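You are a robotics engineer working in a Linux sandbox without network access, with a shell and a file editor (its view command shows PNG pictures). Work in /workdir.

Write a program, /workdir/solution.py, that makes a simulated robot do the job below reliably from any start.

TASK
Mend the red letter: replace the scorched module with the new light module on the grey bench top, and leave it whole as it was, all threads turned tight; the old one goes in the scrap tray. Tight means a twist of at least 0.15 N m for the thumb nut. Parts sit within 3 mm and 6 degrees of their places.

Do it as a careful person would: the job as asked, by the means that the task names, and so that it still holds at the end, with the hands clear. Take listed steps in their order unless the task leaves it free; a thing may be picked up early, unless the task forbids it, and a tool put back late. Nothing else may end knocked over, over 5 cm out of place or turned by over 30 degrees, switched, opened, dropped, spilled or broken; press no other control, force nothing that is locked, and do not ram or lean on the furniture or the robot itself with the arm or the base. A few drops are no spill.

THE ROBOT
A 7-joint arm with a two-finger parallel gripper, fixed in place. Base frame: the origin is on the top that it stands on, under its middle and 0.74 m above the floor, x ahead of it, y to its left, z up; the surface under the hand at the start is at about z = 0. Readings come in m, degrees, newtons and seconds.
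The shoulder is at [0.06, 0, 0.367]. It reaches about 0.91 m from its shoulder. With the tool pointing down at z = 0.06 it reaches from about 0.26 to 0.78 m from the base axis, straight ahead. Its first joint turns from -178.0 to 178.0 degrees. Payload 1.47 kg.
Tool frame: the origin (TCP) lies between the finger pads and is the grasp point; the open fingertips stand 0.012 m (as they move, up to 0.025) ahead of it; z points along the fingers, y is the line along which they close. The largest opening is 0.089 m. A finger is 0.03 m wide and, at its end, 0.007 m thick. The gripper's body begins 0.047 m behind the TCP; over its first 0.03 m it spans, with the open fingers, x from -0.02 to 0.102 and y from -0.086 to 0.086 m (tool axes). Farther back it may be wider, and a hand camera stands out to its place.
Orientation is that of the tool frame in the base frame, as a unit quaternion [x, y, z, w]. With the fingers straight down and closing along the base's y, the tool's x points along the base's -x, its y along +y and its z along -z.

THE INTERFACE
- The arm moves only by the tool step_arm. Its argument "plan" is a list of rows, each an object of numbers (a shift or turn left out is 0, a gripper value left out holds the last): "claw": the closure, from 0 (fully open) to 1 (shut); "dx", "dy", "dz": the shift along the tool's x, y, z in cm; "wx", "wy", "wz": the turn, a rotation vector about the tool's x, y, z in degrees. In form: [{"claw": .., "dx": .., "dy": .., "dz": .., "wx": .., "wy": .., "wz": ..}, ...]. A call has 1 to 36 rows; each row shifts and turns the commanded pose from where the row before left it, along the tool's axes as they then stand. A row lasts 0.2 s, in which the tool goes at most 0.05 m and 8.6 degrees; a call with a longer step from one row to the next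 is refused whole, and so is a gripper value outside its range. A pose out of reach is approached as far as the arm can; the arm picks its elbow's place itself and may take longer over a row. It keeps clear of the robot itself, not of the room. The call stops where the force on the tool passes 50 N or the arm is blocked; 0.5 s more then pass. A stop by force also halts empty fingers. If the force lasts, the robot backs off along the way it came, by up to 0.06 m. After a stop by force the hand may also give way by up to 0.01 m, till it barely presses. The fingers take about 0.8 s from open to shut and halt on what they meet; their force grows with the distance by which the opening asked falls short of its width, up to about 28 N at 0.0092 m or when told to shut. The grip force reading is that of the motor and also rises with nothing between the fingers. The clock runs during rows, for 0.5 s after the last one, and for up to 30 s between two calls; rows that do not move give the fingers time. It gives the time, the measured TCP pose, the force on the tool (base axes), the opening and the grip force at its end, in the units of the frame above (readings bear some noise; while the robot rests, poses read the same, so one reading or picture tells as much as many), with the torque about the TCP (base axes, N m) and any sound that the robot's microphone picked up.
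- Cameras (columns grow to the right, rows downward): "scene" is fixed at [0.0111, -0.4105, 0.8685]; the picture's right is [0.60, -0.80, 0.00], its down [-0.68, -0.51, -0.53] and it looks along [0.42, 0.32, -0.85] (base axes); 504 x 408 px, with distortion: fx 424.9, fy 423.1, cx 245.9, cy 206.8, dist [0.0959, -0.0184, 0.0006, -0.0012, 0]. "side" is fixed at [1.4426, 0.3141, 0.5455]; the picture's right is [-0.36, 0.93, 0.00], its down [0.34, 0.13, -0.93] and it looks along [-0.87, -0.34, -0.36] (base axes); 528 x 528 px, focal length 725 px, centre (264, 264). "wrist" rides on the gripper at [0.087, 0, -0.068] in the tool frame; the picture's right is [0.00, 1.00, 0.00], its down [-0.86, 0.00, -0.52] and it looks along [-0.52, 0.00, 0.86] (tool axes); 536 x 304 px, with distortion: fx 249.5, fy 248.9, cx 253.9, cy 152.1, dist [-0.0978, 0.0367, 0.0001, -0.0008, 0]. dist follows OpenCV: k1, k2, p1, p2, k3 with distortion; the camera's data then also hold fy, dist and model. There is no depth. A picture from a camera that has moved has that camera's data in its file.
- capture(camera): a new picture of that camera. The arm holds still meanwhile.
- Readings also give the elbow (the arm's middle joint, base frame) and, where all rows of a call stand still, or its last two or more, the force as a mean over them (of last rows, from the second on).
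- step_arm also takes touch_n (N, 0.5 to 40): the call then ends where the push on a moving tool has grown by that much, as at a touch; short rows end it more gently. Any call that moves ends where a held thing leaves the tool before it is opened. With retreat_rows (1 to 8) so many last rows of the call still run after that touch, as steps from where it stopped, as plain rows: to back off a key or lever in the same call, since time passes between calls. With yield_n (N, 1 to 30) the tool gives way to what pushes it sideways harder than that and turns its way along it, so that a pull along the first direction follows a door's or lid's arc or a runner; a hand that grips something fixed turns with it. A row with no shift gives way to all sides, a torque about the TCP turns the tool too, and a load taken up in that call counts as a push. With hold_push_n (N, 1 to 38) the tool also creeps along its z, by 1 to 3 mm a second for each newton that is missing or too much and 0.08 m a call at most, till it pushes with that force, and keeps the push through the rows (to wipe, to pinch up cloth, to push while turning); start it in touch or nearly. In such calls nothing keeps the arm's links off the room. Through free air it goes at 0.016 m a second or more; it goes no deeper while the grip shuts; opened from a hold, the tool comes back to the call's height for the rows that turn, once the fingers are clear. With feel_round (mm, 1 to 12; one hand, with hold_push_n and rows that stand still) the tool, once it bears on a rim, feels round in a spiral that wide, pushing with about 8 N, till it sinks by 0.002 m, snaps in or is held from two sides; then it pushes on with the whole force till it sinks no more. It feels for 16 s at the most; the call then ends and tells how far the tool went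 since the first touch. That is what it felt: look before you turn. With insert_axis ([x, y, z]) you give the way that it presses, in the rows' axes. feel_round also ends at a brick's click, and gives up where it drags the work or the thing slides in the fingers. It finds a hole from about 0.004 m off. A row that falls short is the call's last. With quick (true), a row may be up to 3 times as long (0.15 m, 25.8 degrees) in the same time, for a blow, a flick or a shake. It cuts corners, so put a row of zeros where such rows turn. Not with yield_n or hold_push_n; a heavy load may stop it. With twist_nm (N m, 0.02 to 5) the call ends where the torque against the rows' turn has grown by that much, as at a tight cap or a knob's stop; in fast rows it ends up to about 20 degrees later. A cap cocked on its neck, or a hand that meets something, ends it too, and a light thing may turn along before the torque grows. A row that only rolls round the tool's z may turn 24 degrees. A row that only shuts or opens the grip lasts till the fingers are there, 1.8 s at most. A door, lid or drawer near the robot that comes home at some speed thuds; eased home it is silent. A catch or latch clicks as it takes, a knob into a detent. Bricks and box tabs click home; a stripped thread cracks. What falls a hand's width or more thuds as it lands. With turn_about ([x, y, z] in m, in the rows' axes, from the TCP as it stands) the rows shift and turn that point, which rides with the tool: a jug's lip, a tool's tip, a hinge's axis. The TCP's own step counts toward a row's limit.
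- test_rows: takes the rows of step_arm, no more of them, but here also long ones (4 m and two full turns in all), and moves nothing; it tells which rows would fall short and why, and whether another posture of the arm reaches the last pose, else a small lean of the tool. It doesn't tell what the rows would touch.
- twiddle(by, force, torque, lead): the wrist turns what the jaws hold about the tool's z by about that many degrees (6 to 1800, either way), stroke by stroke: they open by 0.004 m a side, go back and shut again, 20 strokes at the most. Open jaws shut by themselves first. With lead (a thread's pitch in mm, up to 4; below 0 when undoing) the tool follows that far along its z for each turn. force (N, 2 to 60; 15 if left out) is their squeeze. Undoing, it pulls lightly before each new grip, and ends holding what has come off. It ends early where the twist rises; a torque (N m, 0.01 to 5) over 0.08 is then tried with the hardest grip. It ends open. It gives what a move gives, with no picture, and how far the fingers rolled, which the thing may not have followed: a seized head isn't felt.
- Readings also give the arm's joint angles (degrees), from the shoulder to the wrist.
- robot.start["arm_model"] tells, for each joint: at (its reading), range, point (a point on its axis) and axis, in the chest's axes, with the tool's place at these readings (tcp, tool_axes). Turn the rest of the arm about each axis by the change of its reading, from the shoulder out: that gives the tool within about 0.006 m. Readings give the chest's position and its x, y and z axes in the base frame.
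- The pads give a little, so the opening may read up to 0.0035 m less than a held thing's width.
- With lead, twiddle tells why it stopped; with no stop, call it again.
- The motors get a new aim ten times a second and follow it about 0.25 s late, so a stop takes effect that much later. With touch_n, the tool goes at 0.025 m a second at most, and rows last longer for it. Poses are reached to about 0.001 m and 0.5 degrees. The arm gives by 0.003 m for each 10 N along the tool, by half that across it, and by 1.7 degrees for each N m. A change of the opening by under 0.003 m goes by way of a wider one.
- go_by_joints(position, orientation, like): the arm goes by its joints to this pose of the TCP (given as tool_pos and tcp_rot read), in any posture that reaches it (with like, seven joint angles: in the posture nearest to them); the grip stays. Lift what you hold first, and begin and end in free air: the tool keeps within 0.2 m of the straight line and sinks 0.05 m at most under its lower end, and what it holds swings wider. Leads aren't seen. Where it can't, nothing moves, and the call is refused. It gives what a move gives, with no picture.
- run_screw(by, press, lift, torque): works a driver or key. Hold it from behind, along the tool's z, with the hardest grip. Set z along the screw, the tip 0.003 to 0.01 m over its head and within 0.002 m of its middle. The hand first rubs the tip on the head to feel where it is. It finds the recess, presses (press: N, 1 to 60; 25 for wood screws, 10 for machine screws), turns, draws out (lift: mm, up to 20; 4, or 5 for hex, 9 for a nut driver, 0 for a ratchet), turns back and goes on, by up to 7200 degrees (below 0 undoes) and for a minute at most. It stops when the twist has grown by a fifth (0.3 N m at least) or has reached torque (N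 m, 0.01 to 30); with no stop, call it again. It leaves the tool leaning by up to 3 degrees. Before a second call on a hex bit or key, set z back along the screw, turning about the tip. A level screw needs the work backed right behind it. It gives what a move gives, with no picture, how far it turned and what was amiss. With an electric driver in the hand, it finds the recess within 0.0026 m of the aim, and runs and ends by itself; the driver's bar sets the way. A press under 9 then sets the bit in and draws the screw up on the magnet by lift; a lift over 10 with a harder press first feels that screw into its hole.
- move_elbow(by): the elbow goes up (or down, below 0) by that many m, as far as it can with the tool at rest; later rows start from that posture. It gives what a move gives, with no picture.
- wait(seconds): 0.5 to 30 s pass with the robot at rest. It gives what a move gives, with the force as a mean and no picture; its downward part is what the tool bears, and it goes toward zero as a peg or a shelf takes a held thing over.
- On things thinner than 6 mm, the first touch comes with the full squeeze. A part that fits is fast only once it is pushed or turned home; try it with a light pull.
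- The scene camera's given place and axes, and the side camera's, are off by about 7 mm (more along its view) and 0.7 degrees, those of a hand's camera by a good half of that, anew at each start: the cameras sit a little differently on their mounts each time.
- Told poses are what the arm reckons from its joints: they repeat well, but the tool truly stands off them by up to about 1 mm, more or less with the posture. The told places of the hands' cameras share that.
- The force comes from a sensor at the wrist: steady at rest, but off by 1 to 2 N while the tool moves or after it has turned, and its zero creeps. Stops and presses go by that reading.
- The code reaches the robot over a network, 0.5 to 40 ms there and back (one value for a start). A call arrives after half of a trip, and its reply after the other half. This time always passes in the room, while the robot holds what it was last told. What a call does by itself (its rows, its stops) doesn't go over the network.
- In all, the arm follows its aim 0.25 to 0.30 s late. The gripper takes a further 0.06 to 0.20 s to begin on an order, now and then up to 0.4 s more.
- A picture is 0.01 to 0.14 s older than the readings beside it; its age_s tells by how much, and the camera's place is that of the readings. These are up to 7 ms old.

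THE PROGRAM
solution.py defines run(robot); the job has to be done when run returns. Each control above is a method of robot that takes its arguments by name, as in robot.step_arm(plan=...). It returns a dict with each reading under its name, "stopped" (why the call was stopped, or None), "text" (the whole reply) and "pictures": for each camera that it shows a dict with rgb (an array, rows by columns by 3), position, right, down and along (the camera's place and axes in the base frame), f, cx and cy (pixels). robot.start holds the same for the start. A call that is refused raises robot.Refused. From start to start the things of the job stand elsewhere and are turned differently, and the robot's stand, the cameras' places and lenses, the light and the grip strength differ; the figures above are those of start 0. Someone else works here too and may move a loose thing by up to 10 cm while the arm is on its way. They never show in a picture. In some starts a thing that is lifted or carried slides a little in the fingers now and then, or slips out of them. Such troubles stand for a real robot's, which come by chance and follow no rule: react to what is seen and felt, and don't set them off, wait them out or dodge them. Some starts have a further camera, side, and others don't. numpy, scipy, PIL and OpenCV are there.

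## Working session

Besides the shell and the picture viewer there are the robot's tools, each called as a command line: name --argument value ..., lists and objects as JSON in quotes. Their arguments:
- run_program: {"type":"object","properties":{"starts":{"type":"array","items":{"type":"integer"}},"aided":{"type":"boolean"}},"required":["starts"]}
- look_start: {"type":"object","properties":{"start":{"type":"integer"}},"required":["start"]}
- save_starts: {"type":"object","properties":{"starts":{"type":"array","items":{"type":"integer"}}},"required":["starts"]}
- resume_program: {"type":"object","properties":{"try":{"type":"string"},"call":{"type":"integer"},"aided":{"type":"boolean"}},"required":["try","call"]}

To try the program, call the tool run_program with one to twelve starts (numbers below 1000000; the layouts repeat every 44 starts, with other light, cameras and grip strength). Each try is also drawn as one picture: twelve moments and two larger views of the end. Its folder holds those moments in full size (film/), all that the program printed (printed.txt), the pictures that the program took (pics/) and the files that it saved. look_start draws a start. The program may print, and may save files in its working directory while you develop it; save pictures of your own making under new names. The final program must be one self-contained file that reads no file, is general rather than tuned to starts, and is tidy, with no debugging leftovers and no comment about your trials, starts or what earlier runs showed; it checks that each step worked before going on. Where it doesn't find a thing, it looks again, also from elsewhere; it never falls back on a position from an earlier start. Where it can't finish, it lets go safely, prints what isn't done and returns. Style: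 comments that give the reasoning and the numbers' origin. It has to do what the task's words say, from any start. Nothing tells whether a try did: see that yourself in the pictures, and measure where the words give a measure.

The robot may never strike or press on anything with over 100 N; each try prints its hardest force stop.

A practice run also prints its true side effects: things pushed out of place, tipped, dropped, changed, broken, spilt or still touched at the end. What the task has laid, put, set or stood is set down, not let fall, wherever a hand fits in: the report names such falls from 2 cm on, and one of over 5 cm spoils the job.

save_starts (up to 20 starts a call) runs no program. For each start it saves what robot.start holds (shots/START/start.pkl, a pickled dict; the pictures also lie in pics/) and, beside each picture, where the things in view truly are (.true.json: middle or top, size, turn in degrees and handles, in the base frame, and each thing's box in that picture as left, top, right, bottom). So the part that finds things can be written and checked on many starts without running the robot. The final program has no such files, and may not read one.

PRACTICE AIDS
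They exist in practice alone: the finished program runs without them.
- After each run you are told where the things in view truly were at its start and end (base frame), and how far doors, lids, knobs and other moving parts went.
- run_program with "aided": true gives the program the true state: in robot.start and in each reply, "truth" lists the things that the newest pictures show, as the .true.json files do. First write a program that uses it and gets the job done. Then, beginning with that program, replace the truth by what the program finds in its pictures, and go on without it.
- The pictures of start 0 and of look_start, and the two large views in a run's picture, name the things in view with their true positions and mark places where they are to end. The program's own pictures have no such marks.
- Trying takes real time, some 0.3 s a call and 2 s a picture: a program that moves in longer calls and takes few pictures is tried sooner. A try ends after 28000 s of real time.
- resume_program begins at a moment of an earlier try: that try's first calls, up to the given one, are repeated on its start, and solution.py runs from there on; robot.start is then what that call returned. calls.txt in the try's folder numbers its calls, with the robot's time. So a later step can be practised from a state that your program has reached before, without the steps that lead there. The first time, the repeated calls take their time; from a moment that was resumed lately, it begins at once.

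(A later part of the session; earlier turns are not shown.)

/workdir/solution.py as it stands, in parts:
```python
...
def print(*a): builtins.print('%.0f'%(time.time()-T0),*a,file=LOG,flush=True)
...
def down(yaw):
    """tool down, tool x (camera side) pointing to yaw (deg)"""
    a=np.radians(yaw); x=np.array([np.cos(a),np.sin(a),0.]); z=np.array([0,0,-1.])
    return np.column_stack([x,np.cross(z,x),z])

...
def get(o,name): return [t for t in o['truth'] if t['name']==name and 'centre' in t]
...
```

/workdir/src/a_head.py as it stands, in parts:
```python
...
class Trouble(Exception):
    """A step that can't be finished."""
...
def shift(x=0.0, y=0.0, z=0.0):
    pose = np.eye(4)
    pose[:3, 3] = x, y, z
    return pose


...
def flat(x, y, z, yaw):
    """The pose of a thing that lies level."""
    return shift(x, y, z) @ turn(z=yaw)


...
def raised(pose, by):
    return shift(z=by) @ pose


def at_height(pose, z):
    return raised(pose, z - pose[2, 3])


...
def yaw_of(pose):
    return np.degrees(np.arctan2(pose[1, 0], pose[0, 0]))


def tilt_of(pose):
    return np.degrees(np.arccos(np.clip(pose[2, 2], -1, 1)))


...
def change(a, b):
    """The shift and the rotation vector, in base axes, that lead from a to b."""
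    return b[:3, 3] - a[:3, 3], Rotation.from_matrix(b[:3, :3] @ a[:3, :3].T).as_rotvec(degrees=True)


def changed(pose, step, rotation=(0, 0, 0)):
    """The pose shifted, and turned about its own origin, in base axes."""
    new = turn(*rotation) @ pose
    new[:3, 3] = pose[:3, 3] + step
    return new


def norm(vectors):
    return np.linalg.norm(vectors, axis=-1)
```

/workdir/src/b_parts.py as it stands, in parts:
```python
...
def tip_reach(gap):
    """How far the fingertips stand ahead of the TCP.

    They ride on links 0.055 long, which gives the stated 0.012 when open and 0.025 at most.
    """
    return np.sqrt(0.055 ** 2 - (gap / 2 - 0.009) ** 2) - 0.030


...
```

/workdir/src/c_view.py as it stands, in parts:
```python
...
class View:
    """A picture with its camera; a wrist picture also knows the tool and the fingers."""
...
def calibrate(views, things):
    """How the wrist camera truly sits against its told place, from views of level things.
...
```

```bash
cd /workdir && cat > src/f_arm.py <<'E'
# ---------------------------------------------------------------- moving

ROW_STEP, ROW_TURN, ROW_ROLL, ROWS_PER_CALL = 0.045, 8.4, 24.0, 36
FULL_GAP = 0.0887
# The arm follows its aim late: after two more rows it stands within 0.1 mm of where it stays.
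SETTLE = [{"dz": 0.0}] * 2


def line(a, b, step=ROW_STEP, angle=ROW_TURN):
    """Evenly spaced poses after a, up to b."""
    way, rotation = change(a, b)
    count = int(max(1, np.ceil(norm(way) / step), np.ceil(norm(rotation) / angle)))
    return [changed(a, way * k / count, rotation * k / count) for k in range(1, count + 1)]


def through(poses, step=ROW_STEP, angle=ROW_TURN):
    return [poses[0]] + [pose for a, b in zip(poses, poses[1:]) for pose in line(a, b, step, angle)]


def rows_along(path):
    rows = []
    for a, b in zip(path, path[1:]):
        step, rotation = change(np.eye(4), inv(a) @ b)
        rows.append(dict(zip(("dx", "dy", "dz", "wx", "wy", "wz"), map(float, (*step * 100, *rotation)))))
    return rows


def opening(gap):
    """The row that asks the fingers for this gap."""
    return {"claw": float(np.clip(1 - gap / FULL_GAP, 0, 1))}


class Arm:
    """The robot's calls, with the readings that they leave."""

    def __init__(self, robot):
        self.robot = robot
        self.mount = np.eye(4)
        self.read(robot.start)

    def read(self, reply):
        self.pose = shift(*reply["tool_pos"])
        self.pose[:3, :3] = Rotation.from_quat(reply["tcp_rot"]).as_matrix()
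        self.joints, self.gap = np.array(reply["joint angles"]), reply["finger_gap"]
        self.force = np.array(reply.get("mean force", reply["ft_force"]))
        self.torque = np.array(reply["wrist_torque"])
        return reply["stopped"]

    def run_rows(self, rows, **limits):
        """Gives the reason if the rows were stopped, else None."""
        for first in range(0, len(rows), ROWS_PER_CALL):
            reply = self.robot.step_arm(plan=rows[first:first + ROWS_PER_CALL], **limits)
            stopped = self.read(reply)
            if stopped:
                return stopped
        return None

    def move(self, *goals, step=ROW_STEP):
        """Go through free air."""
        stopped = self.run_rows(rows_along(through([self.pose, *goals], step)) + SETTLE)
        if stopped:
            raise Trouble(f"the arm was stopped: {stopped}")

    def move_exactly(self, goal):
        """Rows count from the arm's aim, which is up to 1 mm off its pose: so correct what is left."""
        for _ in range(3):
            self.move(goal)
            step, rotation = change(self.pose, goal)
            if norm(step[:2]) < 0.00015 and norm(rotation) < 0.15:
                break

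    def feel(self, by, force, step=0.002):
        """Go up or down until the push has grown by that force; tells whether it did."""
        path = through([self.pose, raised(self.pose, by)], step)
        return bool(self.run_rows(rows_along(path), touch_n=force))

    def open_to(self, gap):
        self.run_rows([opening(gap)])

    def look(self, camera="wrist"):
        picture = self.robot.capture(camera=camera)["pictures"][camera]
        return View(picture, self.mount, self.pose, self.gap) if camera == "wrist" else View(picture)


E
cat > dev/wrap.py <<'E'

# ================= dev only
import pickle, time as _time, builtins as _b, traceback as _tb
np.set_printoptions(precision=2, suppress=True, linewidth=200)
_T0=_time.time(); _LOG=open('log.txt','w')
def log(*a): _b.print('%.0f'%(_time.time()-_T0),*a,file=_LOG,flush=True)
def ps(T): return 'None' if T is None else '(%.1f %.1f %.1f y%.1f t%.1f)'%(*(T[:3,3]*1000),yaw_of(T),min(tilt_of(T),180-tilt_of(T)))
class Spy:
    def __init__(s,r): s.r=r; s.start=r.start; s.Refused=r.Refused; s.n=0; s.truth=r.start.get('truth'); s.last=r.start
    def __getattr__(s,name):
        def call(**kw):
            try: o=getattr(s.r,name)(**kw)
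            except s.Refused as e: log('REFUSED',name,str(e)[:300]); raise
            s.n+=1
            if o.get('truth'): s.truth=o['truth']
            if name=='capture':
                d=dict(o['pictures'][kw['camera']]); d.update(truth=o.get('truth'),tool_p=s.last['tool_pos'],tool_R=Rotation.from_quat(s.last['tcp_rot']).as_matrix(),gap=s.last['finger_gap'],cam=kw['camera'])
                pickle.dump(d,open('s_%04d.pkl'%s.n,'wb')); log('#%d cap'%s.n,kw['camera']); return o
            a={k:v for k,v in kw.items() if k not in('plan','orientation','position','like')}
            if 'plan' in kw: a['n']=len(kw['plan'])
            x={k:v for k,v in o.items() if v and k not in ('text','truth','pictures','chest position','chest axes','elbow','joint angles','tcp_rot',"joints allow a turn about the tool's z of",'clock','tool_pos','ft_force','mean force','wrist_torque','finger_gap','finger_force') and not k.startswith('stopped in')}
            if 'tool_pos' in o and name!='test_rows':
                s.last=o; T=shift(*o['tool_pos']); T[:3,:3]=Rotation.from_quat(o['tcp_rot']).as_matrix()
                log('#%d'%s.n,name[:4],' '.join('%s=%s'%kv for kv in a.items()),'t%.0f'%o['clock'],ps(T),'F',o.get('mean force',o['ft_force']),'T',o['wrist_torque'],'g%.1f/%.0f'%(o['finger_gap']*1e3,o['finger_force']),'q',[int(round(q)) for q in o['joint angles']],str(x).replace('the commanded pose now lies on the row','')[:110] if x else '')
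            else: log('#%d'%s.n,name,a,str(x)[:400])
            return o
        return call
    def true(s,name):
        return [flat(t['centre'][0],t['centre'][1],t['foot_top_z'][0],t['yaw']) for t in s.truth if t['name']==name and 'centre' in t]
    def tr(s,*names):
        for t in s.truth or []:
            if 'centre' in t and any(n in t['name'] for n in names): log('   T',t['name'],t['centre'],t['yaw'],t['tilt'],t['foot_top_z'])
_fit=fit
def fit(views,shape,guess,*a,**k):
    p,q=_fit(views,shape,guess,*a,**k); log('   fit',[n for n,v in globals().items() if v is shape],ps(guess),'->',ps(p),'%.2f'%q); return p,q
E
cat > dev/t6.py <<'E'
def run(robot):
    try: go(Spy(robot))
    except Exception: log(_tb.format_exc())
def go(r):
    a=Arm(r)
    L=flat(0.304,-0.3136,0,179.8); LS=(0.02,0.02,0.001,1e-4,1e-4,10)
    vs=[]
    for yaw,p in ((110,(0,0,0.18)),(180,(0,0,0.25)),(180,(0,0,0.1)),(300,(-0.02,-0.02,0.18)),(270,(-0.048,0,0.1))):
        a.move(L@down(*p,yaw)); vs.append(a.look())
    a.mount,(L,)=calibrate(vs,[(BOARD,L)]); log('mount',a.mount[:3,3]*1e3,change(np.eye(4),a.mount)[1],ps(L))
    for v in vs: fit([v],BOARD,L,LS)
    C=lambda: L@flat(-0.048,-0.018,BOARD_TOP,270)
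    G=down(0,0,0.0305,0)
    a.open_to(0.034); a.move(raised(C()@G,0.04)); v=a.look(); L,_=fit([v],BOARD,L,LS); m,_=fit([v],MODULE,C(),LEVEL,3)
    a.move_exactly(raised(C()@G,0.01)); a.feel(-0.01,3); a.open_to(0); fit([a.look()],MODULE,C(),LEVEL,4)
    a.feel(0.012,8); a.move(at_height(a.pose,0.10)); a.look(); r.tr('scor','plaque')
    T=flat(0.589,-0.162,0,146)
    a.move(T@down(0,0,0.1,-90)); fit([a.look()],TRAY,T); a.move(T@down(0,0,0.045,-90)); a.feel(-0.02,2); a.open_to(0.034); a.move(at_height(a.pose,0.12)); a.look(); r.tr('scor')
    M=flat(0.425,-0.049,0,5)
    a.move(raised(M@G,0.1)); M,_=fit([a.look()],MODULE,M); a.move(raised(M@G,0.03)); M,_=fit([a.look()],MODULE,M)
    a.move_exactly(raised(M@G,0.008)); a.feel(-0.008,3); a.run_rows(SETTLE); fit([a.look()],MODULE,M); a.open_to(0); M,_=fit([a.look()],MODULE,M); H=inv(a.pose)@M; log('held',ps(H))
    a.move(at_height(a.pose,0.10)); a.move(at_height(C()@G,0.1)); a.move(raised(C()@G,0.02))
    v=a.look(); L,_=fit([v],BOARD,L,LS); m,_=fit([v],MODULE,a.pose@H,(0.005,0.0005,0.002,0.3,5,0.5),5,axes=a.pose[:3,:3]); log('held',ps(inv(a.pose)@m))
    for off in ((0.002,0),(0,0.002),(0.001,0),(0,0.001),(-0.001,0),(0,-0.001),(0,0)):
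        log('OFFSET',off)
        a.move_exactly(raised(C()@shift(*off)@inv(H),0.007)); a.feel(-0.010,2,0.001); log('depth',ps(inv(C())@a.pose@H)); 
        if off!=(0,0): a.move(raised(a.pose,0.006))
    a.open_to(0.03); a.move(at_height(a.pose,0.10)); v=a.look(); L,_=fit([v],BOARD,L,LS); fit([v],MODULE,C(),FREE,3); r.tr('light','plaque')
    for name,S,P,zg,seat,gap in (('reflector plate',PLATE,flat(0.55,-0.361,0.04,180),0.0005+tip_reach(0.044)+0.0007,PLATE_SEAT,0.056),('letter shell',SHELL,flat(0.551,-0.36,0,180),0.032,PLAQUE_TOP,0.075)):
        G=down(-0.048,-0.023,zg,270)
        a.move(at_height(a.pose,0.13)); a.open_to(gap); a.move(at_height(P@G,0.13)); P,_=fit([a.look()],S,P,LS)
        a.move_exactly(raised(P@G,0.012 if S is PLATE else 0.03)); P,_=fit([a.look()],S,P,LS); a.move_exactly(raised(P@G,0.006)); a.feel(-0.006,3); a.open_to(0); a.run_rows(SETTLE)
        HS=(0.01,0.0005,0.003,0.5,10,0.5)
        P,_=fit([a.look()],S,P,HS,axes=a.pose[:3,:3]); H=inv(a.pose)@P; log('held',ps(H))
        a.move(raised(a.pose,0.07-P[2,3]),step=0.015); p,_=fit([a.look()],S,a.pose@H,HS,axes=a.pose[:3,:3]); log('held',ps(inv(a.pose)@p)); r.tr(name)
        a.move(raised(L,0.07)@inv(H)); v=a.look(); p,_=fit([v],S,a.pose@H,HS,axes=a.pose[:3,:3]); H=inv(a.pose)@p; log('held',ps(H)); fit([v],BOARD,L,LS,6,[(S,p)])
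        a.move_exactly(raised(L,0.062)@inv(H)); a.look(); r.tr(name,'plaque')
        a.feel(seat-0.062-0.003,3); log('depth',ps(inv(L)@a.pose@H)); a.look(); r.tr(name,'plaque')
        a.open_to(gap); a.move(at_height(a.pose,0.12)); v=a.look(); p,_=fit([v],S,raised(L,seat),FREE); L,_=fit([v],PLAQUE,L,LS,6,[(S,p)]); r.tr(name,'plaque')
    N=flat(0.241,-0.394,0.01,40); G=down(0,0,0.028,0)
    a.open_to(0.036); a.move(at_height(N@G,0.12)); N,_=fit([a.look()],NUT,N); a.move(raised(N@G,0.025)); N,_=fit([a.look()],NUT,N); a.move_exactly(raised(N@G,0.015)); a.feel(-0.015,3); a.open_to(0)
    N,_=fit([a.look()],NUT,N); H=inv(a.pose)@N; log('held',ps(H))
    a.move(at_height(a.pose,0.11)); St=lambda: L@flat(*STUDS[0],STUD_TOP,270)
    a.move(raised(St()@inv(H),0.02)); v=a.look(); p,_=fit([v],SHELL,raised(L,PLAQUE_TOP),LS); L,_=fit([v],PLAQUE,L,LS,6,[(SHELL,p)]); n,_=fit([v],NUT,a.pose@H,(0.005,0.0005,0.002,0.3,5,1e-3),5,axes=a.pose[:3,:3]); log('held',ps(inv(a.pose)@n))
    a.move_exactly(raised(St()@inv(H),0.003)); a.feel(-0.012,2,0.001); log('depth',ps(inv(L)@a.pose@H)); a.look(); r.tr('nut')
    a.run_rows([dict(wz=24.,dz=0.1*24/360)]*7,twist_nm=0.1); a.look(); r.tr('nut')
    for k in range(15):
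        a.run_rows([opening(0.030)]+[dict(wz=-24.)]*7+[opening(0.019)])
        s=a.run_rows([dict(wz=24.,dz=0.1*24/360)]*7,twist_nm=0.1); a.look(); r.tr('nut','plaque')
        if s: break
E
cat src/[a-f]_*.py dev/wrap.py dev/t6.py > solution.py; python -c "import ast;ast.parse(open('solution.py').read())"
```

```text
(no output)
```

resume_program --try "009_start18" --call 123 --aided true

```text
start 18: the program ran to its end; ended at 467 s after 195 calls; force stops 0; side effects: letter nut is still touched; picture: runs/010_start18/film.png
truly, at the start (base frame, m): light module middle [0.425, -0.049, 0.008], turned 5.0 degrees; letter shell middle [0.306, -0.315, 0.03], turned -180.0 degrees; thumb nut middle [0.354, -0.397, 0.057], turned 180.0 degrees; thumb nut middle [0.252, -0.241, 0.057], turned 180.0 degrees; scrap tray top [0.589, -0.162, 0.004], turned 146.0 degrees; letter plaque middle [0.308, -0.315, 0.03], turned -180.0 degrees; leaflet middle [0.253, -0.567, 0.133], turned -177.0 degrees; scrap tray middle [0.589, -0.162, 0.013], turned 146.0 degrees
truly, at the end (base frame, m): light module middle [0.351, -0.293, 0.021], turned 90.0 degrees; letter shell middle [0.303, -0.312, 0.03], turned 180.0 degrees; thumb nut middle [0.351, -0.393, 0.057], turned -11.0 degrees; thumb nut middle [0.239, -0.332, 0.017], turned -49.0 degrees; scorched module middle [0.589, -0.161, 0.012], turned -124.0 degrees; scrap tray top [0.589, -0.162, 0.004], turned 146.0 degrees; letter plaque middle [0.305, -0.311, 0.03], turned -180.0 degrees; leaflet middle [0.253, -0.567, 0.133], turned -177.0 degrees; scrap tray middle [0.589, -0.162, 0.013], turned 146.0 degrees
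```

```bash
cd /workdir; grep -v "cap wrist" runs/010_start18/log.txt | sed -e 's/ q \[[^]]*\]//' -e "s/{'stopped': 'stopped in row/STOP/" | cut -c1-170 | grep -v "T light module \[0.3[45][0-9], -0.[23][35]" | head -135
```

```text
431 #1 step n=11 t228 (304.2 -312.9 180.0 y-70.3 t0.3) F [-0.14, 0.29, -0.05] T [-0.06, 0.0, 0.0] g88.8/0 
434 #3 step n=11 t231 (303.8 -313.5 250.1 y-0.5 t0.4) F [0.03, 0.15, -0.21] T [-0.03, 0.05, 0.0] g88.8/0 
436 #5 step n=6 t233 (303.6 -313.4 99.9 y0.0 t0.2) F [0.39, -0.19, -0.73] T [-0.05, 0.1, 0.0] g88.8/0 
439 #7 step n=17 t237 (324.7 -294.0 179.6 y119.7 t0.1) F [-0.14, 0.62, 0.13] T [-0.09, -0.06, 0.01] g88.8/0 
441 #9 step n=6 t239 (351.4 -313.5 100.0 y89.8 t0.2) F [0.02, 0.22, -0.12] T [-0.08, -0.02, 0.0] g88.8/0 
442 mount [ 0.49 -6.1  -4.31] [ 0.14  0.37 -0.7 ] (304.2 -313.8 0.0 y-179.0 t0.0)
442    fit ['BOARD'] (304.2 -313.8 0.0 y-179.0 t0.0) -> (304.2 -313.6 0.2 y-179.0 t0.0) 0.97
442    fit ['BOARD'] (304.2 -313.8 0.0 y-179.0 t0.0) -> (304.3 -313.7 -0.4 y-178.9 t0.0) 0.99
442    fit ['BOARD'] (304.2 -313.8 0.0 y-179.0 t0.0) -> (302.9 -313.8 -0.6 y-178.9 t0.0) 0.92
442    fit ['BOARD'] (304.2 -313.8 0.0 y-179.0 t0.0) -> (304.5 -314.3 -0.2 y-179.1 t0.0) 0.96
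442    fit ['BOARD'] (304.2 -313.8 0.0 y-179.0 t0.0) -> (304.1 -315.3 -0.1 y-178.8 t0.0) 0.93
443 #11 step n=1 t240 (351.4 -313.4 100.1 y89.8 t0.2) F [-0.17, 0.34, 0.17] T [-0.06, -0.04, 0.0] g34.1/0 
444 #12 step n=3 t241 (351.6 -294.7 83.5 y90.8 t0.3) F [0.15, 0.61, -0.19] T [-0.09, -0.03, 0.0] g34.1/0 
444    fit ['BOARD'] (304.2 -313.8 0.0 y-179.0 t0.0) -> (304.7 -315.7 -0.1 y-178.9 t0.0) 0.90
445    fit ['MODULE'] (352.3 -296.8 12.9 y91.1 t0.0) -> (352.4 -296.7 12.9 y91.0 t0.0) 0.91
445 #14 step n=3 t242 (352.0 -297.0 53.4 y91.1 t0.3) F [-0.06, 0.1, -0.4] T [-0.06, -0.05, 0.01] g34.1/0 
446 #15 step n=3 t244 (353.1 -297.3 53.3 y91.1 t0.3) F [0.25, 0.67, 0.04] T [-0.09, 0.07, 0.0] g34.1/0 
447 #16 step n=3 t245 (352.2 -296.2 53.0 y91.1 t0.2) F [-0.03, 0.29, 0.15] T [-0.06, -0.02, -0.01] g34.1/0 
448 #17 step touch_n=3 n=6 t246 (352.2 -296.2 42.9 y91.1 t0.2) F [0.1, 0.2, 0.0] T [-0.04, 0.03, 0.0] g34.1/0 
449 #18 step n=1 t248 (352.1 -296.3 42.9 y91.1 t0.2) F [-0.06, -0.01, -0.1] T [-0.02, 0.0, -0.01] g18.0/28 
450    fit ['MODULE'] (352.3 -296.8 12.9 y91.1 t0.0) -> (352.3 -296.7 12.9 y92.1 t0.0) 1.00
452 #20 step touch_n=8 n=7 t250 (352.2 -295.7 54.6 y91.1 t0.2) F [-0.1, 0.3, -0.2] T [-0.05, -0.04, 0.0] g18.0/28 
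454 #21 step n=4 t251 (352.2 -296.3 100.3 y91.1 t0.2) F [-0.08, 0.43, 0.49] T [-0.01, 0.03, 0.0] g18.0/28 
455    T scorched module [0.352, -0.295, 0.079] -89.0 0 [0.071, 0.087]
455    T letter plaque [0.305, -0.313, 0.03] -180.0 0 [0.0, 0.059]
457 #23 step n=9 t253 (589.0 -162.4 100.2 y55.8 t0.1) F [0.38, -0.12, 0.01] T [0.06, 0.07, 0.0] g18.0/28 
458    fit ['TRAY'] (589.0 -162.0 0.0 y146.0 t0.0) -> (589.5 -164.0 -0.0 y146.2 t0.0) 0.80
459 #25 step n=4 t255 (589.1 -161.6 44.9 y56.2 t0.1) F [0.32, -0.13, -0.33] T [0.01, 0.04, 0.01] g18.0/28 
461 #26 step touch_n=2 n=10 t257 (589.0 -161.9 34.1 y56.2 t0.1) F [0.2, -0.2, 0.4] T [0.04, 0.05, -0.01] g18.0/28 {'stopped': "stopped in row 7: the force on the tool cha
462 #27 step n=1 t258 (588.9 -161.9 34.0 y56.2 t0.1) F [0.25, -0.19, 0.34] T [0.04, 0.1, -0.01] g34.1/0 
463 #28 step n=4 t259 (589.1 -162.0 120.1 y56.2 t0.1) F [-0.31, 0.25, 0.49] T [0.01, -0.05, -0.01] g34.1/0 
464    T scorched module [0.589, -0.161, 0.012] -124.0 0 [0.004, 0.021]
466 #30 step n=9 t261 (424.7 -48.1 129.7 y5.2 t0.3) F [0.03, 0.15, 0.29] T [-0.01, 0.05, 0.0] g34.1/0 
466    fit ['MODULE'] (425.0 -49.0 0.0 y5.0 t0.0) -> (425.0 -50.1 -0.0 y5.9 t0.0) 1.00
467 #32 step n=4 t263 (425.2 -50.7 60.9 y5.7 t0.2) F [0.37, 0.03, -0.1] T [-0.02, 0.02, 0.01] g34.1/0 
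468    fit ['MODULE'] (425.0 -50.1 -0.0 y5.9 t0.0) -> (424.3 -50.4 -0.0 y6.1 t0.0) 1.00
469 #34 step n=3 t264 (424.0 -50.3 37.8 y5.7 t0.2) F [0.14, -0.12, -0.04] T [0.02, -0.01, 0.0] g34.1/0 
470 #35 step n=3 t265 (424.2 -50.6 39.1 y6.2 t0.4) F [0.08, -0.04, 0.04] T [0.03, 0.05, 0.0] g34.1/0 
470 #36 step n=3 t266 (424.6 -50.2 39.0 y6.2 t0.2) F [0.09, -0.12, -0.04] T [-0.02, 0.06, 0.01] g34.1/0 
471 #37 step touch_n=3 n=4 t268 (424.4 -49.9 29.9 y6.2 t0.2) F [-0.4, 0.0, 0.0] T [0.02, -0.05, 0.01] g34.1/0 
472 #38 step n=2 t268 (424.5 -49.9 29.9 y6.2 t0.2) F [-0.19, 0.01, 0.16] T [-0.04, -0.02, 0.0] g34.1/0 
473    fit ['MODULE'] (424.3 -50.4 -0.0 y6.1 t0.0) -> (424.4 -50.2 -0.0 y5.1 t0.0) 0.72
474 #40 step n=1 t270 (424.5 -49.9 29.9 y6.2 t0.2) F [-0.2, 0.09, 0.21] T [0.01, -0.07, 0.01] g18.0/28 
474    fit ['MODULE'] (424.3 -50.4 -0.0 y6.1 t0.0) -> (424.7 -51.1 -0.0 y7.7 t0.0) 0.93
474 held (0.2 1.2 29.9 y-1.5 t0.2)
476 #42 step n=4 t271 (424.1 -50.2 100.3 y6.2 t0.2) F [-0.45, 0.25, 0.7] T [-0.03, -0.02, 0.0] g18.0/28 
479 #43 step n=13 t274 (352.4 -296.4 99.4 y90.8 t0.3) F [-0.09, -0.07, 0.41] T [-0.05, -0.06, -0.01] g18.0/27 
480 #44 step n=3 t275 (351.7 -296.8 63.4 y91.3 t0.3) F [0.05, 0.07, 0.1] T [-0.03, -0.11, -0.02] g18.0/28 
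481    fit ['BOARD'] (304.7 -315.7 -0.1 y-178.9 t0.0) -> (304.4 -315.7 -0.0 y-179.1 t0.0) 0.92
481    fit ['MODULE'] (353.1 -296.6 33.5 y92.8 t0.4) -> (352.8 -297.0 33.6 y92.8 t0.7) 0.86
481 held (-0.2 0.9 29.8 y-1.5 t0.6)
481 OFFSET (0.002, 0)
482 #46 step n=3 t276 (351.9 -295.0 50.7 y89.7 t0.6) F [-0.01, 0.11, 0.19] T [-0.02, -0.1, 0.0] g18.0/28 
483 #47 step n=3 t278 (351.0 -295.4 49.5 y89.2 t0.2) F [-0.05, 0.32, 0.34] T [-0.01, -0.04, -0.01] g18.0/28 
485 #48 step n=3 t279 (350.4 -294.7 49.5 y89.7 t0.0) F [-0.11, 0.01, 0.3] T [0.04, -0.04, -0.01] g18.0/28 
487 #49 step touch_n=2 n=11 t280 (350.1 -294.4 47.0 y89.7 t0.0) F [0.3, -0.1, -0.1] T [-0.01, -0.01, 0.02] g18.0/28 {'stopped': "stopped in row 5: the force on the tool c
487 depth (2.7 0.7 4.2 y0.2 t0.2)
488 #50 step n=3 t281 (350.3 -294.4 53.0 y89.7 t0.0) F [-0.11, 0.18, -0.13] T [-0.04, 0.02, 0.01] g18.0/28 
488 OFFSET (0, 0.002)
489 #51 step n=3 t282 (348.9 -297.8 50.1 y89.2 t0.2) F [-0.29, 0.26, 0.02] T [-0.06, -0.02, 0.01] g18.0/28 
490 #52 step n=3 t284 (349.7 -297.0 49.9 y89.7 t0.0) F [-0.18, 0.33, -0.02] T [-0.05, -0.03, 0.01] g18.0/28 
491 #53 step n=3 t285 (348.0 -296.9 49.7 y89.4 t0.5) F [-0.08, 0.15, 0.1] T [-0.04, 0.0, 0.0] g18.0/28 
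493 #54 step touch_n=2 n=11 t286 (348.1 -296.7 47.2 y89.4 t0.5) F [-0.3, -0.2, 0.2] T [0.01, -0.05, 0.0] g18.0/28 {'stopped': "stopped in row 5: the force on the tool cha
493 depth (0.2 2.9 4.3 y-0.1 t0.3)
494 #55 step n=3 t288 (347.8 -296.4 52.8 y89.4 t0.5) F [-0.14, -0.11, -0.26] T [-0.03, -0.06, 0.0] g18.0/28 
494 OFFSET (0.001, 0)
495 #56 step n=3 t289 (351.6 -296.1 50.5 y89.4 t0.5) F [-0.24, -0.04, -0.39] T [-0.01, -0.03, 0.01] g18.0/28 
496 #57 step n=3 t290 (351.1 -296.4 49.2 y89.4 t0.3) F [-0.2, -0.36, -0.34] T [0.04, -0.01, -0.01] g18.0/28 
496 #58 step n=3 t291 (350.4 -295.4 50.2 y89.8 t0.5) F [-0.19, -0.33, -0.59] T [0.08, 0.0, 0.0] g18.0/28 
498 #59 step touch_n=2 n=11 t293 (351.2 -295.6 46.3 y89.8 t0.4) F [0.1, 0.2, 0.3] T [-0.01, -0.07, 0.0] g18.0/28 {'stopped': "stopped in row 7: the force on the tool chan
498 depth (1.2 -0.3 3.4 y0.4 t0.3)
500 #60 step n=3 t294 (350.9 -295.5 52.0 y89.8 t0.5) F [-0.18, 0.18, 0.21] T [-0.04, -0.03, 0.0] g18.0/28 
500 OFFSET (0, 0.001)
500 #61 step n=3 t295 (349.4 -297.5 49.9 y89.4 t0.3) F [-0.15, 0.21, 0.2] T [-0.07, -0.03, 0.0] g18.0/28 
501 #62 step n=3 t296 (349.9 -296.1 50.0 y89.3 t0.4) F [-0.26, 0.29, 0.31] T [-0.07, -0.01, -0.02] g18.0/28 
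502 #63 step n=3 t297 (350.4 -297.0 49.7 y89.3 t0.4) F [-0.03, 0.31, 0.3] T [-0.06, -0.03, 0.0] g18.0/27 
503 #64 step touch_n=2 n=11 t299 (349.6 -297.6 47.3 y89.4 t0.3) F [0.2, -0.3, 0.6] T [0.04, 0.01, 0.01] g18.0/28 {'stopped': "stopped in row 5: the force on the tool chan
503 depth (-0.4 1.3 4.5 y-0.1 t0.4)
504 #65 step n=3 t300 (349.3 -297.7 52.9 y89.4 t0.3) F [-0.03, -0.34, -0.08] T [0.1, 0.01, -0.01] g18.0/28 
504 OFFSET (-0.001, 0)
505 #66 step n=3 t301 (351.7 -297.5 50.1 y89.4 t0.4) F [0.02, -0.2, -0.07] T [0.04, 0.03, 0.0] g18.0/28 
506 #67 step n=3 t302 (350.9 -298.0 49.9 y89.9 t0.4) F [0.27, -0.1, -0.29] T [-0.02, 0.04, 0.0] g18.0/27 
507 #68 step n=3 t303 (351.0 -298.1 49.8 y89.4 t0.4) F [0.06, -0.02, -0.37] T [0.0, -0.03, 0.0] g18.0/28 
508 #69 step touch_n=2 n=11 t305 (351.1 -298.1 47.1 y89.4 t0.4) F [0.0, -0.1, 0.8] T [0.03, 0.01, 0.0] g18.0/28 {'stopped': "stopped in row 6: the force on the tool chang
508 depth (-1.0 -0.0 4.2 y-0.1 t0.3)
509 #70 step n=3 t306 (350.8 -298.1 52.9 y89.4 t0.3) F [-0.11, 0.07, -0.04] T [0.01, 0.02, -0.02] g18.0/28 
509 OFFSET (0, -0.001)
510 #71 step n=3 t307 (351.5 -297.5 49.6 y89.4 t0.3) F [0.03, -0.08, -0.04] T [0.09, 0.04, 0.0] g18.0/28 
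511 #72 step n=3 t308 (352.7 -297.3 49.8 y89.4 t0.4) F [0.0, -0.2, 0.0] T [0.05, 0.01, 0.01] g18.0/28 
512 #73 step n=3 t310 (352.1 -296.3 50.6 y89.4 t0.4) F [0.04, -0.28, -0.21] T [0.05, -0.04, -0.01] g18.0/28 
514 #74 step touch_n=2 n=11 t312 (351.8 -296.3 43.1 y89.4 t0.4) F [0.0, 0.6, 0.4] T [-0.06, 0.01, 0.02] g18.0/28 {'stopped': "stopped in row 10: the force on the tool cha
514 depth (0.6 -0.8 0.2 y-0.1 t0.2)
515 #75 step n=3 t313 (351.8 -296.3 49.0 y89.4 t0.4) F [-0.15, 0.23, 0.06] T [-0.01, -0.01, 0.0] g18.0/28 
515 OFFSET (0, 0)
516 #76 step n=3 t314 (350.9 -297.2 50.1 y89.4 t0.1) F [0.01, 0.23, -0.03] T [-0.05, 0.03, 0.02] g18.0/28 
516 #77 step n=3 t316 (351.0 -297.2 50.1 y89.9 t0.4) F [-0.36, 0.17, 0.13] T [-0.04, -0.04, 0.02] g18.0/27 
517 #78 step n=3 t317 (351.0 -297.2 50.0 y89.4 t0.4) F [-0.05, 0.2, -0.01] T [0.0, -0.01, 0.01] g18.0/28 
519 #79 step touch_n=2 n=11 t318 (351.2 -296.9 46.4 y89.4 t0.4) F [0.0, 0.5, 0.6] T [-0.06, -0.03, 0.0] g18.0/27 {'stopped': "stopped in row 6: the force on the tool chan
519 depth (0.0 -0.2 3.5 y-0.1 t0.2)
519 #80 step n=1 t319 (351.1 -296.9 46.3 y89.4 t0.1) F [-0.07, 0.13, 0.33] T [-0.02, -0.07, -0.02] g30.0/0 
520 #81 step n=4 t321 (350.7 -296.8 99.8 y89.4 t0.1) F [-0.51, 0.11, 0.49] T [0.01, -0.06, -0.01] g30.0/0 
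521    fit ['BOARD'] (304.4 -315.7 -0.0 y-179.1 t0.0) -> (304.4 -315.5 0.0 y-178.8 t0.0) 0.91
521    fit ['MODULE'] (352.0 -296.5 13.0 y91.2 t0.0) -> (351.8 -295.3 13.7 y90.8 t0.5) 1.00
521    T light module [0.351, -0.295, 0.021] 90.0 0 [0.013, 0.03]
521    T light module [0.292, -0.239, 0.021] -180.0 0 [0.013, 0.03]
521    T letter plaque [0.305, -0.313, 0.03] -180.0 0 [0.0, 0.059]
521 #83 step n=3 t322 (350.7 -296.3 130.1 y89.4 t0.1) F [-0.14, 0.27, 0.22] T [-0.02, -0.03, 0.0] g30.0/0 
522 #84 step n=1 t323 (350.7 -296.4 130.1 y89.4 t0.1) F [-0.06, 0.1, 0.03] T [0.0, -0.05, 0.0] g55.9/0 
523 #85 step n=8 t325 (597.7 -338.0 129.8 y89.8 t0.3) F [0.28, 0.1, 0.1] T [-0.03, -0.06, -0.01] g55.9/0 
524    fit ['PLATE'] (550.0 -361.0 40.0 y180.0 t0.0) -> (551.0 -362.8 41.2 y-179.2 t0.0) 0.99
525 #87 step n=4 t327 (598.7 -339.5 78.6 y90.9 t0.2) F [0.07, -0.03, -0.2] T [-0.05, -0.01, 0.0] g55.9/0 
525 #88 step n=3 t328 (598.9 -339.8 77.4 y90.9 t0.2) F [-0.01, 0.31, 0.01] T [-0.06, -0.01, 0.0] g55.9/0 
526 #89 step n=3 t329 (598.7 -338.7 78.2 y90.9 t0.2) F [-0.03, 0.28, 0.12] T [-0.04, -0.02, -0.01] g55.9/0 
526    fit ['PLATE'] (551.0 -362.8 41.2 y-179.2 t0.0) -> (551.0 -363.2 41.1 y-179.2 t0.0) 0.98
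527 #91 step n=3 t330 (598.4 -339.8 71.3 y91.0 t0.4) F [-0.05, 0.23, 0.32] T [-0.07, -0.01, -0.02] g55.9/0 
528 #92 step n=3 t331 (598.5 -339.6 72.2 y90.4 t0.1) F [-0.08, -0.05, 0.15] T [0.0, 0.01, -0.01] g55.9/0 
528 #93 step n=3 t332 (598.5 -339.4 71.2 y90.9 t0.2) F [-0.06, 0.07, 0.38] T [-0.02, 0.02, -0.01] g55.9/0 
529 #94 step touch_n=3 n=4 t334 (598.6 -339.5 64.8 y90.9 t0.2) F [-0.5, 0.1, 0.1] T [0.0, -0.06, 0.0] g55.9/0 
530 #95 step n=1 t335 (598.7 -339.5 65.0 y90.9 t0.3) F [-0.27, 0.03, 0.09] T [0.11, -0.01, 0.03] g44.4/27 
532 #96 step n=2 t336 (598.7 -339.5 65.0 y90.9 t0.1) F [-0.12, -0.25, -0.13] T [0.04, -0.03, 0.01] g44.4/28 
532    fit ['PLATE'] (551.0 -363.2 41.1 y-179.2 t0.0) -> (551.5 -363.4 41.1 y-178.9 t0.3) 1.00
532 held (-23.2 -47.5 24.0 y-90.2 t0.4)
533 #98 step n=4 t338 (598.9 -339.0 94.3 y90.9 t0.2) F [-0.31, 0.04, -0.78] T [-0.05, -0.07, 0.0] g44.4/28 
534    fit ['PLATE'] (551.7 -362.9 70.4 y-178.9 t0.4) -> (551.9 -361.7 71.2 y-178.8 t0.7) 0.83
534 held (-22.0 -47.3 23.2 y-90.3 t0.7)
534    T reflector plate [0.551, -0.361, 0.071] -180.0 0 [0.069, 0.073]
536 #100 step n=8 t340 (350.9 -291.7 93.0 y90.9 t0.4) F [-0.58, 0.17, -0.63] T [-0.02, -0.03, 0.0] g43.9/28 
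537    fit ['PLATE'] (303.9 -315.7 68.8 y-178.9 t0.4) -> (304.1 -316.0 68.7 y-178.7 t0.5) 0.99
537 held (-23.5 -47.3 24.1 y-90.4 t0.4)
537    fit ['BOARD'] (304.4 -315.5 0.0 y-178.8 t0.0) -> (304.7 -316.0 0.0 y-179.0 t0.0) 0.93
537 #102 step n=3 t341 (351.6 -291.0 85.4 y91.0 t0.8) F [-0.22, -0.12, -0.81] T [0.01, -0.05, 0.0] g43.9/28 
538 #103 step n=3 t342 (351.7 -291.1 86.5 y91.0 t0.4) F [-0.06, -0.01, -0.64] T [-0.04, 0.03, -0.01] g43.9/28 
539 #104 step n=3 t343 (351.5 -291.3 85.1 y90.5 t0.4) F [-0.32, 0.24, -0.85] T [-0.01, -0.08, 0.0] g43.9/27 
540    T reflector plate [0.303, -0.313, 0.062] 180.0 0 [0.06, 0.065]
540    T letter plaque [0.305, -0.313, 0.03] -180.0 0 [0.0, 0.059]
```

```bash
cd /workdir && grep -v "cap wrist" runs/010_start18/log.txt | sed -e 's/ q \[[^]]*\]//' -e "s/{'stopped': .stopped in row/STOP/" | cut -c1-150 | grep -v "T light module \[0.3[45][0-9], -0.[23][35]" | tail -n +136 | grep -v "T letter plaque \[0.305, -0.31[13]" | grep -v "nut \[0.239" | grep -v "step n=[349] "
```

```text
542 #106 step touch_n=3 n=21 t346 (351.2 -292.2 70.1 y90.4 t0.5) F [0.6, 0.4, 0.5] T [-0.08, 0.09, -0.01] g43.9/28 STOP 10: the force on the tool chan
542 depth (0.4 0.7 46.3 y-0.4 t0.2)
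543    T reflector plate [0.303, -0.314, 0.048] 180.0 0 [0.045, 0.05]
545 #108 step n=1 t347 (350.8 -291.3 70.1 y90.3 t0.5) F [0.63, -0.14, 0.1] T [0.0, 0.09, -0.01] g55.9/0 
546    fit ['PLATE'] (304.4 -315.5 24.0 y-178.8 t0.0) -> (304.1 -315.4 24.8 y-179.0 t0.5) 0.99
546    fit ['PLAQUE'] (304.4 -315.5 0.0 y-178.8 t0.0) -> (304.7 -313.5 0.1 y-178.8 t0.0) 1.00
546    T reflector plate [0.303, -0.314, 0.026] -180.0 0 [0.024, 0.028]
547 #112 step n=1 t351 (351.5 -291.5 130.3 y90.3 t0.5) F [0.17, -0.06, -0.02] T [-0.03, 0.04, 0.01] g75.1/0 
548 #113 step n=8 t353 (598.8 -336.3 129.6 y90.3 t0.2) F [0.68, -0.38, 0.05] T [0.08, 0.08, 0.0] g75.1/0 
549    fit ['SHELL'] (551.0 -360.0 0.0 y180.0 t0.0) -> (553.1 -359.7 1.1 y-178.9 t0.0) 0.62
552    fit ['SHELL'] (553.1 -359.7 1.1 y-178.9 t0.0) -> (552.5 -362.6 1.0 y-178.8 t0.0) 0.94
554 #122 step touch_n=3 n=3 t361 (600.1 -339.0 32.7 y91.3 t0.4) F [-0.1, -0.3, 0.2] T [0.04, -0.01, 0.0] g75.1/0 
555 #123 step n=1 t363 (600.1 -339.2 32.9 y90.9 t0.4) F [-0.11, -0.29, 0.33] T [-0.08, -0.07, -0.03] g56.4/28 
556 #124 step n=2 t364 (600.2 -339.3 32.9 y90.9 t0.4) F [-0.07, -0.37, 0.81] T [0.27, 0.2, -0.02] g56.4/28 
557    fit ['SHELL'] (552.5 -362.6 1.0 y-178.8 t0.0) -> (553.1 -362.8 2.0 y-178.8 t0.7) 0.99
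557 held (-22.7 -47.7 30.6 y-90.3 t0.8)
558 #126 step n=7 t366 (600.2 -338.6 100.3 y91.0 t0.6) F [0.13, -0.1, -1.27] T [0.05, 0.0, 0.0] g56.4/28 
559    fit ['SHELL'] (553.2 -362.1 69.3 y-178.8 t0.7) -> (553.6 -362.0 69.3 y-178.8 t0.7) 0.96
559 held (-22.6 -47.3 30.6 y-90.2 t1.0)
559    T letter shell [0.552, -0.36, 0.087] -180.0 0 [0.067, 0.108]
560 #128 step n=8 t368 (351.4 -290.8 102.7 y91.0 t0.7) F [-0.2, -0.04, -1.38] T [-0.01, -0.02, 0.0] g56.4/28 
561    fit ['SHELL'] (304.4 -314.1 71.5 y-178.8 t0.2) -> (304.6 -314.1 71.6 y-178.7 t0.1) 0.99
561 held (-22.7 -47.5 30.5 y-90.3 t0.8)
561    fit ['BOARD'] (304.7 -313.5 0.1 y-178.8 t0.0) -> (305.2 -315.5 0.3 y-178.9 t0.0) 0.97
564    T letter shell [0.304, -0.311, 0.08] -179.0 1 [0.059, 0.102]
570 #134 step touch_n=3 n=28 t376 (351.1 -289.1 55.8 y91.0 t0.7) F [0.3, -0.4, -1.1] T [0.02, 0.0, 0.01] g55.9/28 STOP 21: the force on the tool chang
570 depth (0.5 -1.2 24.7 y0.1 t0.2)
571    T letter shell [0.303, -0.31, 0.043] -179.0 1 [0.022, 0.064]
573 #136 step n=1 t377 (351.8 -290.2 55.8 y91.0 t0.7) F [0.17, -0.14, -0.41] T [0.04, 0.01, 0.0] g75.6/0 
574    fit ['SHELL'] (304.7 -313.5 10.1 y-178.8 t0.0) -> (304.9 -315.3 10.7 y-179.3 t0.2) 0.99
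574    fit ['PLAQUE'] (304.7 -313.5 0.1 y-178.8 t0.0) -> (304.8 -313.9 -0.2 y-179.1 t0.0) 0.95
574    T letter shell [0.304, -0.313, 0.03] 180.0 0 [0.01, 0.05]
575 #139 step n=1 t380 (350.8 -289.7 120.5 y91.0 t0.7) F [0.18, 0.19, 0.13] T [-0.04, 0.01, -0.01] g36.5/0 
577    fit ['NUT'] (241.0 -394.0 10.0 y40.0 t0.0) -> (241.2 -392.6 10.0 y40.0 t0.0) 0.50
578    fit ['NUT'] (241.2 -392.6 10.0 y40.0 t0.0) -> (241.2 -392.9 10.0 y40.0 t0.0) 0.34
581 #147 step touch_n=3 n=8 t389 (240.7 -392.3 37.6 y39.9 t0.3) F [0.0, 0.4, 0.1] T [-0.05, 0.0, 0.01] g36.5/0 
583 #148 step n=1 t391 (240.7 -392.3 37.6 y39.9 t0.3) F [0.22, 0.17, 0.21] T [0.01, 0.03, -0.01] g22.8/28 
584    fit ['NUT'] (241.2 -392.9 10.0 y40.0 t0.0) -> (239.1 -395.1 10.0 y40.0 t0.0) 1.00
584 held (-2.9 1.1 27.6 y-0.1 t0.3)
588    fit ['SHELL'] (304.8 -313.9 9.8 y-179.1 t0.0) -> (303.3 -310.2 11.1 y-179.2 t0.0) 0.92
588    fit ['PLAQUE'] (304.8 -313.9 -0.2 y-179.1 t0.0) -> (303.2 -314.5 0.2 y-178.9 t0.0) 1.00
588    fit ['NUT'] (354.3 -394.6 78.5 y91.0 t0.3) -> (354.1 -394.0 79.0 y91.0 t0.6) 1.00
588 held (-2.3 0.8 27.1 y-0.1 t0.6)
595 #156 step touch_n=2 n=12 t400 (351.7 -393.0 83.6 y91.0 t0.4) F [0.9, -1.1, -2.2] T [0.0, 0.03, -0.01] g22.8/28 STOP 7: the force on the tool chang
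595 depth (-48.2 82.5 55.8 y-90.0 t0.2)
595    T thumb nut [0.351, -0.394, 0.063] 3.0 0 [0.056, 0.07]
601 #158 step twist_nm=0.1 n=7 t402 (351.2 -393.1 83.2 y-77.0 t0.5) F [-0.5, -0.7, -3.3] T [-0.06, -0.06, -0.02] g22.8/28 
602    T thumb nut [0.35, -0.392, 0.063] -165.0 0 [0.056, 0.07]
602    T thumb nut [0.238, -0.331, 0.017] -49.0 0 [0.01, 0.024]
613 #161 step twist_nm=0.1 n=7 t407 (351.6 -391.6 83.4 y-77.1 t0.4) F [-1.7, 2.2, 1.1] T [0.12, -0.07, 0.01] g22.3/14 
613    T thumb nut [0.351, -0.393, 0.062] 27.0 0 [0.055, 0.069]
613    T letter plaque [0.304, -0.311, 0.03] -180.0 0 [0.0, 0.059]
622 #164 step twist_nm=0.1 n=7 t413 (351.5 -392.5 82.8 y-77.1 t0.3) F [-0.7, 1.6, 0.6] T [0.14, 0.08, 0.0] g22.8/16 
623    T thumb nut [0.351, -0.393, 0.062] -141.0 0 [0.055, 0.069]
623    T letter plaque [0.304, -0.311, 0.03] -180.0 0 [0.0, 0.059]
632 #167 step twist_nm=0.1 n=7 t418 (351.5 -392.9 82.1 y-76.9 t0.6) F [0.2, -0.2, 0.5] T [0.04, 0.04, 0.01] g22.8/13 
633    T thumb nut [0.351, -0.393, 0.061] 52.0 0 [0.054, 0.068]
633    T letter plaque [0.304, -0.311, 0.03] -180.0 0 [0.0, 0.059]
643 #170 step twist_nm=0.1 n=7 t424 (351.4 -392.6 81.0 y-77.1 t0.4) F [-0.1, 0.5, 0.4] T [-0.01, -0.01, 0.02] g22.3/13 
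644    T thumb nut [0.351, -0.393, 0.061] -117.0 0 [0.054, 0.068]
644    T letter plaque [0.304, -0.311, 0.03] -180.0 0 [0.0, 0.059]
655 #173 step twist_nm=0.1 n=7 t429 (351.4 -392.2 80.8 y-77.2 t0.1) F [-2.0, 2.6, 3.6] T [0.01, -0.02, 0.02] g22.8/16 
656    T thumb nut [0.351, -0.393, 0.06] 75.0 0 [0.053, 0.067]
656    T letter plaque [0.304, -0.311, 0.03] -180.0 0 [0.0, 0.059]
670 #176 step twist_nm=0.1 n=7 t435 (351.6 -392.5 79.3 y-77.1 t0.4) F [0.0, 0.3, 0.2] T [-0.02, 0.05, 0.02] g22.3/14 
671    T thumb nut [0.351, -0.393, 0.06] -93.0 0 [0.053, 0.067]
671    T letter plaque [0.304, -0.311, 0.03] -180.0 0 [0.0, 0.059]
682 #179 step twist_nm=0.1 n=7 t441 (352.1 -392.8 79.2 y-77.2 t0.5) F [0.1, 1.6, 2.2] T [0.05, -0.11, 0.01] g22.8/14 
682    T thumb nut [0.352, -0.393, 0.059] 98.0 0 [0.052, 0.066]
694 #182 step twist_nm=0.1 n=7 t446 (351.7 -392.9 78.1 y-77.2 t0.3) F [-0.3, 0.6, 0.1] T [0.01, 0.0, 0.02] g22.8/13 
695    T thumb nut [0.351, -0.393, 0.059] -68.0 0 [0.052, 0.066]
695    T letter plaque [0.304, -0.311, 0.03] -180.0 0 [0.0, 0.059]
709 #185 step twist_nm=0.1 n=7 t452 (351.4 -392.8 77.2 y-76.9 t0.4) F [-0.1, 0.5, -0.3] T [0.01, -0.13, -0.03] g22.8/14 
710    T thumb nut [0.351, -0.393, 0.058] 123.0 0 [0.051, 0.065]
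710    T letter plaque [0.304, -0.311, 0.03] -180.0 0 [0.0, 0.059]
725 #188 step twist_nm=0.1 n=7 t457 (350.8 -394.3 77.2 y-77.2 t0.7) F [0.3, -2.4, 0.3] T [-0.05, 0.02, -0.03] g22.8/16 
726    T thumb nut [0.35, -0.393, 0.058] -45.0 0 [0.051, 0.065]
726    T thumb nut [0.238, -0.332, 0.017] -49.0 0 [0.01, 0.024]
726    T letter plaque [0.304, -0.311, 0.03] 180.0 0 [0.0, 0.059]
739 #191 step twist_nm=0.1 n=7 t462 (351.1 -393.7 76.3 y-77.0 t0.2) F [-1.5, 0.0, -0.2] T [-0.01, -0.06, -0.01] g22.3/14 
740    T thumb nut [0.351, -0.393, 0.057] 148.0 0 [0.05, 0.064]
740    T thumb nut [0.238, -0.332, 0.017] -49.0 0 [0.01, 0.024]
740    T letter plaque [0.304, -0.311, 0.03] -180.0 0 [0.0, 0.059]
753 #194 step twist_nm=0.1 n=7 t467 (351.6 -393.6 75.9 y-59.0 t0.5) F [0.5, -0.5, 0.4] T [0.02, 0.04, -0.05] g22.3/16 STOP 7: the torque grew by the a
754    T thumb nut [0.351, -0.393, 0.057] -11.0 0 [0.05, 0.064]
```

```bash
cd /workdir && cat > dev/t7.py <<'E'
def run(robot):
    try: go(Spy(robot))
    except Exception: log(_tb.format_exc())
def go(r):
    a=Arm(r); L=at_height(r.true('letter shell')[0],0)
    a.move(at_height(a.pose,0.35)); a.move(L@down(0,-0.03,0.33,0))
    for yaw,p in ((0,(0,-0.03,0.33)),(120,(0,-0.03,0.33)),(240,(0,-0.03,0.33)),(240,(-0.1,-0.05,0.2)),(180,(-0.1,-0.05,0.2)),(180,(0,0.05,0.2)),(90,(0,-0.1,0.2)),(30,(-0.08,0,0.2)),(30,(-0.048,0.0,0.11)),(130,(-0.048,0.0,0.11)),(200,(0,-0.074,0.11)),(270,(-0.048,0,0.11))):
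        a.move(L@down(*p,yaw)); a.look()
    a.move(L@down(-0.2,0.03,0.11,270)); a.move(L@down(-0.2,0.03,0.06,270))
    for g in (0.0887,0.07,0.056,0.044,0.034,0.023,0.018,0.008,0):
        a.open_to(g); a.run_rows(SETTLE); a.look()
    log('STEPS')
    for k in range(12): a.run_rows([dict(dx=0.02)]+SETTLE); log(a.joints)
    for k in range(12): a.run_rows([dict(dx=-0.02)]+SETTLE); log(a.joints)
    for k in range(3): a.run_rows(SETTLE); log(a.joints)
    for k in range(4): a.run_rows([dict(dz=-1),dict(dz=1)]+SETTLE); log(a.joints)
    for k in range(4): a.run_rows([dict(dz=-1),dict(dz=1)]+SETTLE,touch_n=3); log(a.joints)
    for k in range(8): a.run_rows([dict(dz=0.1)],touch_n=3); log(a.joints)
    for k in range(8): a.run_rows([dict(wz=0.15)]); log(a.joints)
E
cat src/[a-f]_*.py dev/wrap.py dev/t7.py > solution.py
```

```text
(no output)
```

run_program --starts '[18,14,42]' --aided true

```text
start 18: the program ran to its end; ended at 109 s after 106 calls; force stops 0; side effects: none; picture: runs/011_start18/film.png
truly, at the start (base frame, m): light module middle [0.425, -0.049, 0.008], turned 5.0 degrees; letter shell middle [0.306, -0.315, 0.03], turned -180.0 degrees; thumb nut middle [0.354, -0.397, 0.057], turned 180.0 degrees; thumb nut middle [0.252, -0.241, 0.057], turned 180.0 degrees; scrap tray top [0.589, -0.162, 0.004], turned 146.0 degrees; letter plaque middle [0.308, -0.315, 0.03], turned -180.0 degrees; leaflet middle [0.253, -0.567, 0.133], turned -177.0 degrees; scrap tray middle [0.589, -0.162, 0.013], turned 146.0 degrees
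truly, at the end (base frame, m): light module middle [0.425, -0.049, 0.008], turned 5.0 degrees; letter shell middle [0.306, -0.315, 0.03], turned -180.0 degrees; thumb nut middle [0.354, -0.397, 0.057], turned 180.0 degrees; thumb nut middle [0.252, -0.241, 0.057], turned 180.0 degrees; scrap tray top [0.589, -0.162, 0.004], turned 146.0 degrees; letter plaque middle [0.308, -0.315, 0.03], turned -180.0 degrees; scrap tray middle [0.589, -0.162, 0.013], turned 146.0 degrees; leaflet middle [0.253, -0.567, 0.133], turned -177.0 degrees

start 14: the program ran to its end; ended at 112 s after 106 calls; force stops 0; side effects: none; picture: runs/011_start14/film.png
truly, at the start (base frame, m): light module middle [0.055, -0.315, 0.008], turned -174.0 degrees; letter shell middle [0.306, -0.315, 0.03], turned 180.0 degrees; thumb nut middle [0.354, -0.397, 0.057], turned 180.0 degrees; thumb nut middle [0.252, -0.241, 0.057], turned 180.0 degrees; scrap tray top [0.578, -0.348, 0.004], turned 152.0 degrees; leaflet middle [0.405, -0.558, 0.133], turned 179.0 degrees; letter plaque middle [0.307, -0.315, 0.03], turned 180.0 degrees; scrap tray middle [0.578, -0.348, 0.013], turned 152.0 degrees
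truly, at the end (base frame, m): light module middle [0.055, -0.315, 0.008], turned -174.0 degrees; letter shell middle [0.306, -0.315, 0.03], turned 180.0 degrees; thumb nut middle [0.354, -0.397, 0.057], turned 180.0 degrees; thumb nut middle [0.252, -0.241, 0.057], turned 180.0 degrees; scrap tray top [0.578, -0.348, 0.004], turned 152.0 degrees; scrap tray middle [0.578, -0.348, 0.013], turned 152.0 degrees; letter plaque middle [0.307, -0.315, 0.03], turned 180.0 degrees; leaflet middle [0.405, -0.558, 0.133], turned 179.0 degrees

start 42: the program ran to its end; ended at 108 s after 106 calls; force stops 0; side effects: none; picture: runs/011_start42/film.png
truly, at the start (base frame, m): light module middle [0.338, -0.077, 0.008], turned -11.0 degrees; letter shell middle [0.306, -0.265, 0.03], turned 180.0 degrees; thumb nut middle [0.354, -0.347, 0.057], turned 180.0 degrees; thumb nut middle [0.252, -0.191, 0.057], turned 180.0 degrees; scrap tray top [0.505, -0.094, 0.004], turned -157.0 degrees; letter plaque middle [0.307, -0.265, 0.03], turned 180.0 degrees; leaflet middle [0.282, -0.526, 0.133], turned 179.0 degrees; scrap tray middle [0.505, -0.094, 0.013], turned -157.0 degrees
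truly, at the end (base frame, m): light module middle [0.338, -0.077, 0.008], turned -11.0 degrees; letter shell middle [0.306, -0.265, 0.03], turned 180.0 degrees; thumb nut middle [0.354, -0.347, 0.057], turned 180.0 degrees; thumb nut middle [0.252, -0.191, 0.057], turned 180.0 degrees; scrap tray top [0.505, -0.094, 0.004], turned -157.0 degrees; letter plaque middle [0.307, -0.265, 0.03], turned 180.0 degrees; scrap tray middle [0.505, -0.094, 0.013], turned -157.0 degrees; leaflet middle [0.282, -0.526, 0.133], turned 179.0 degrees
```

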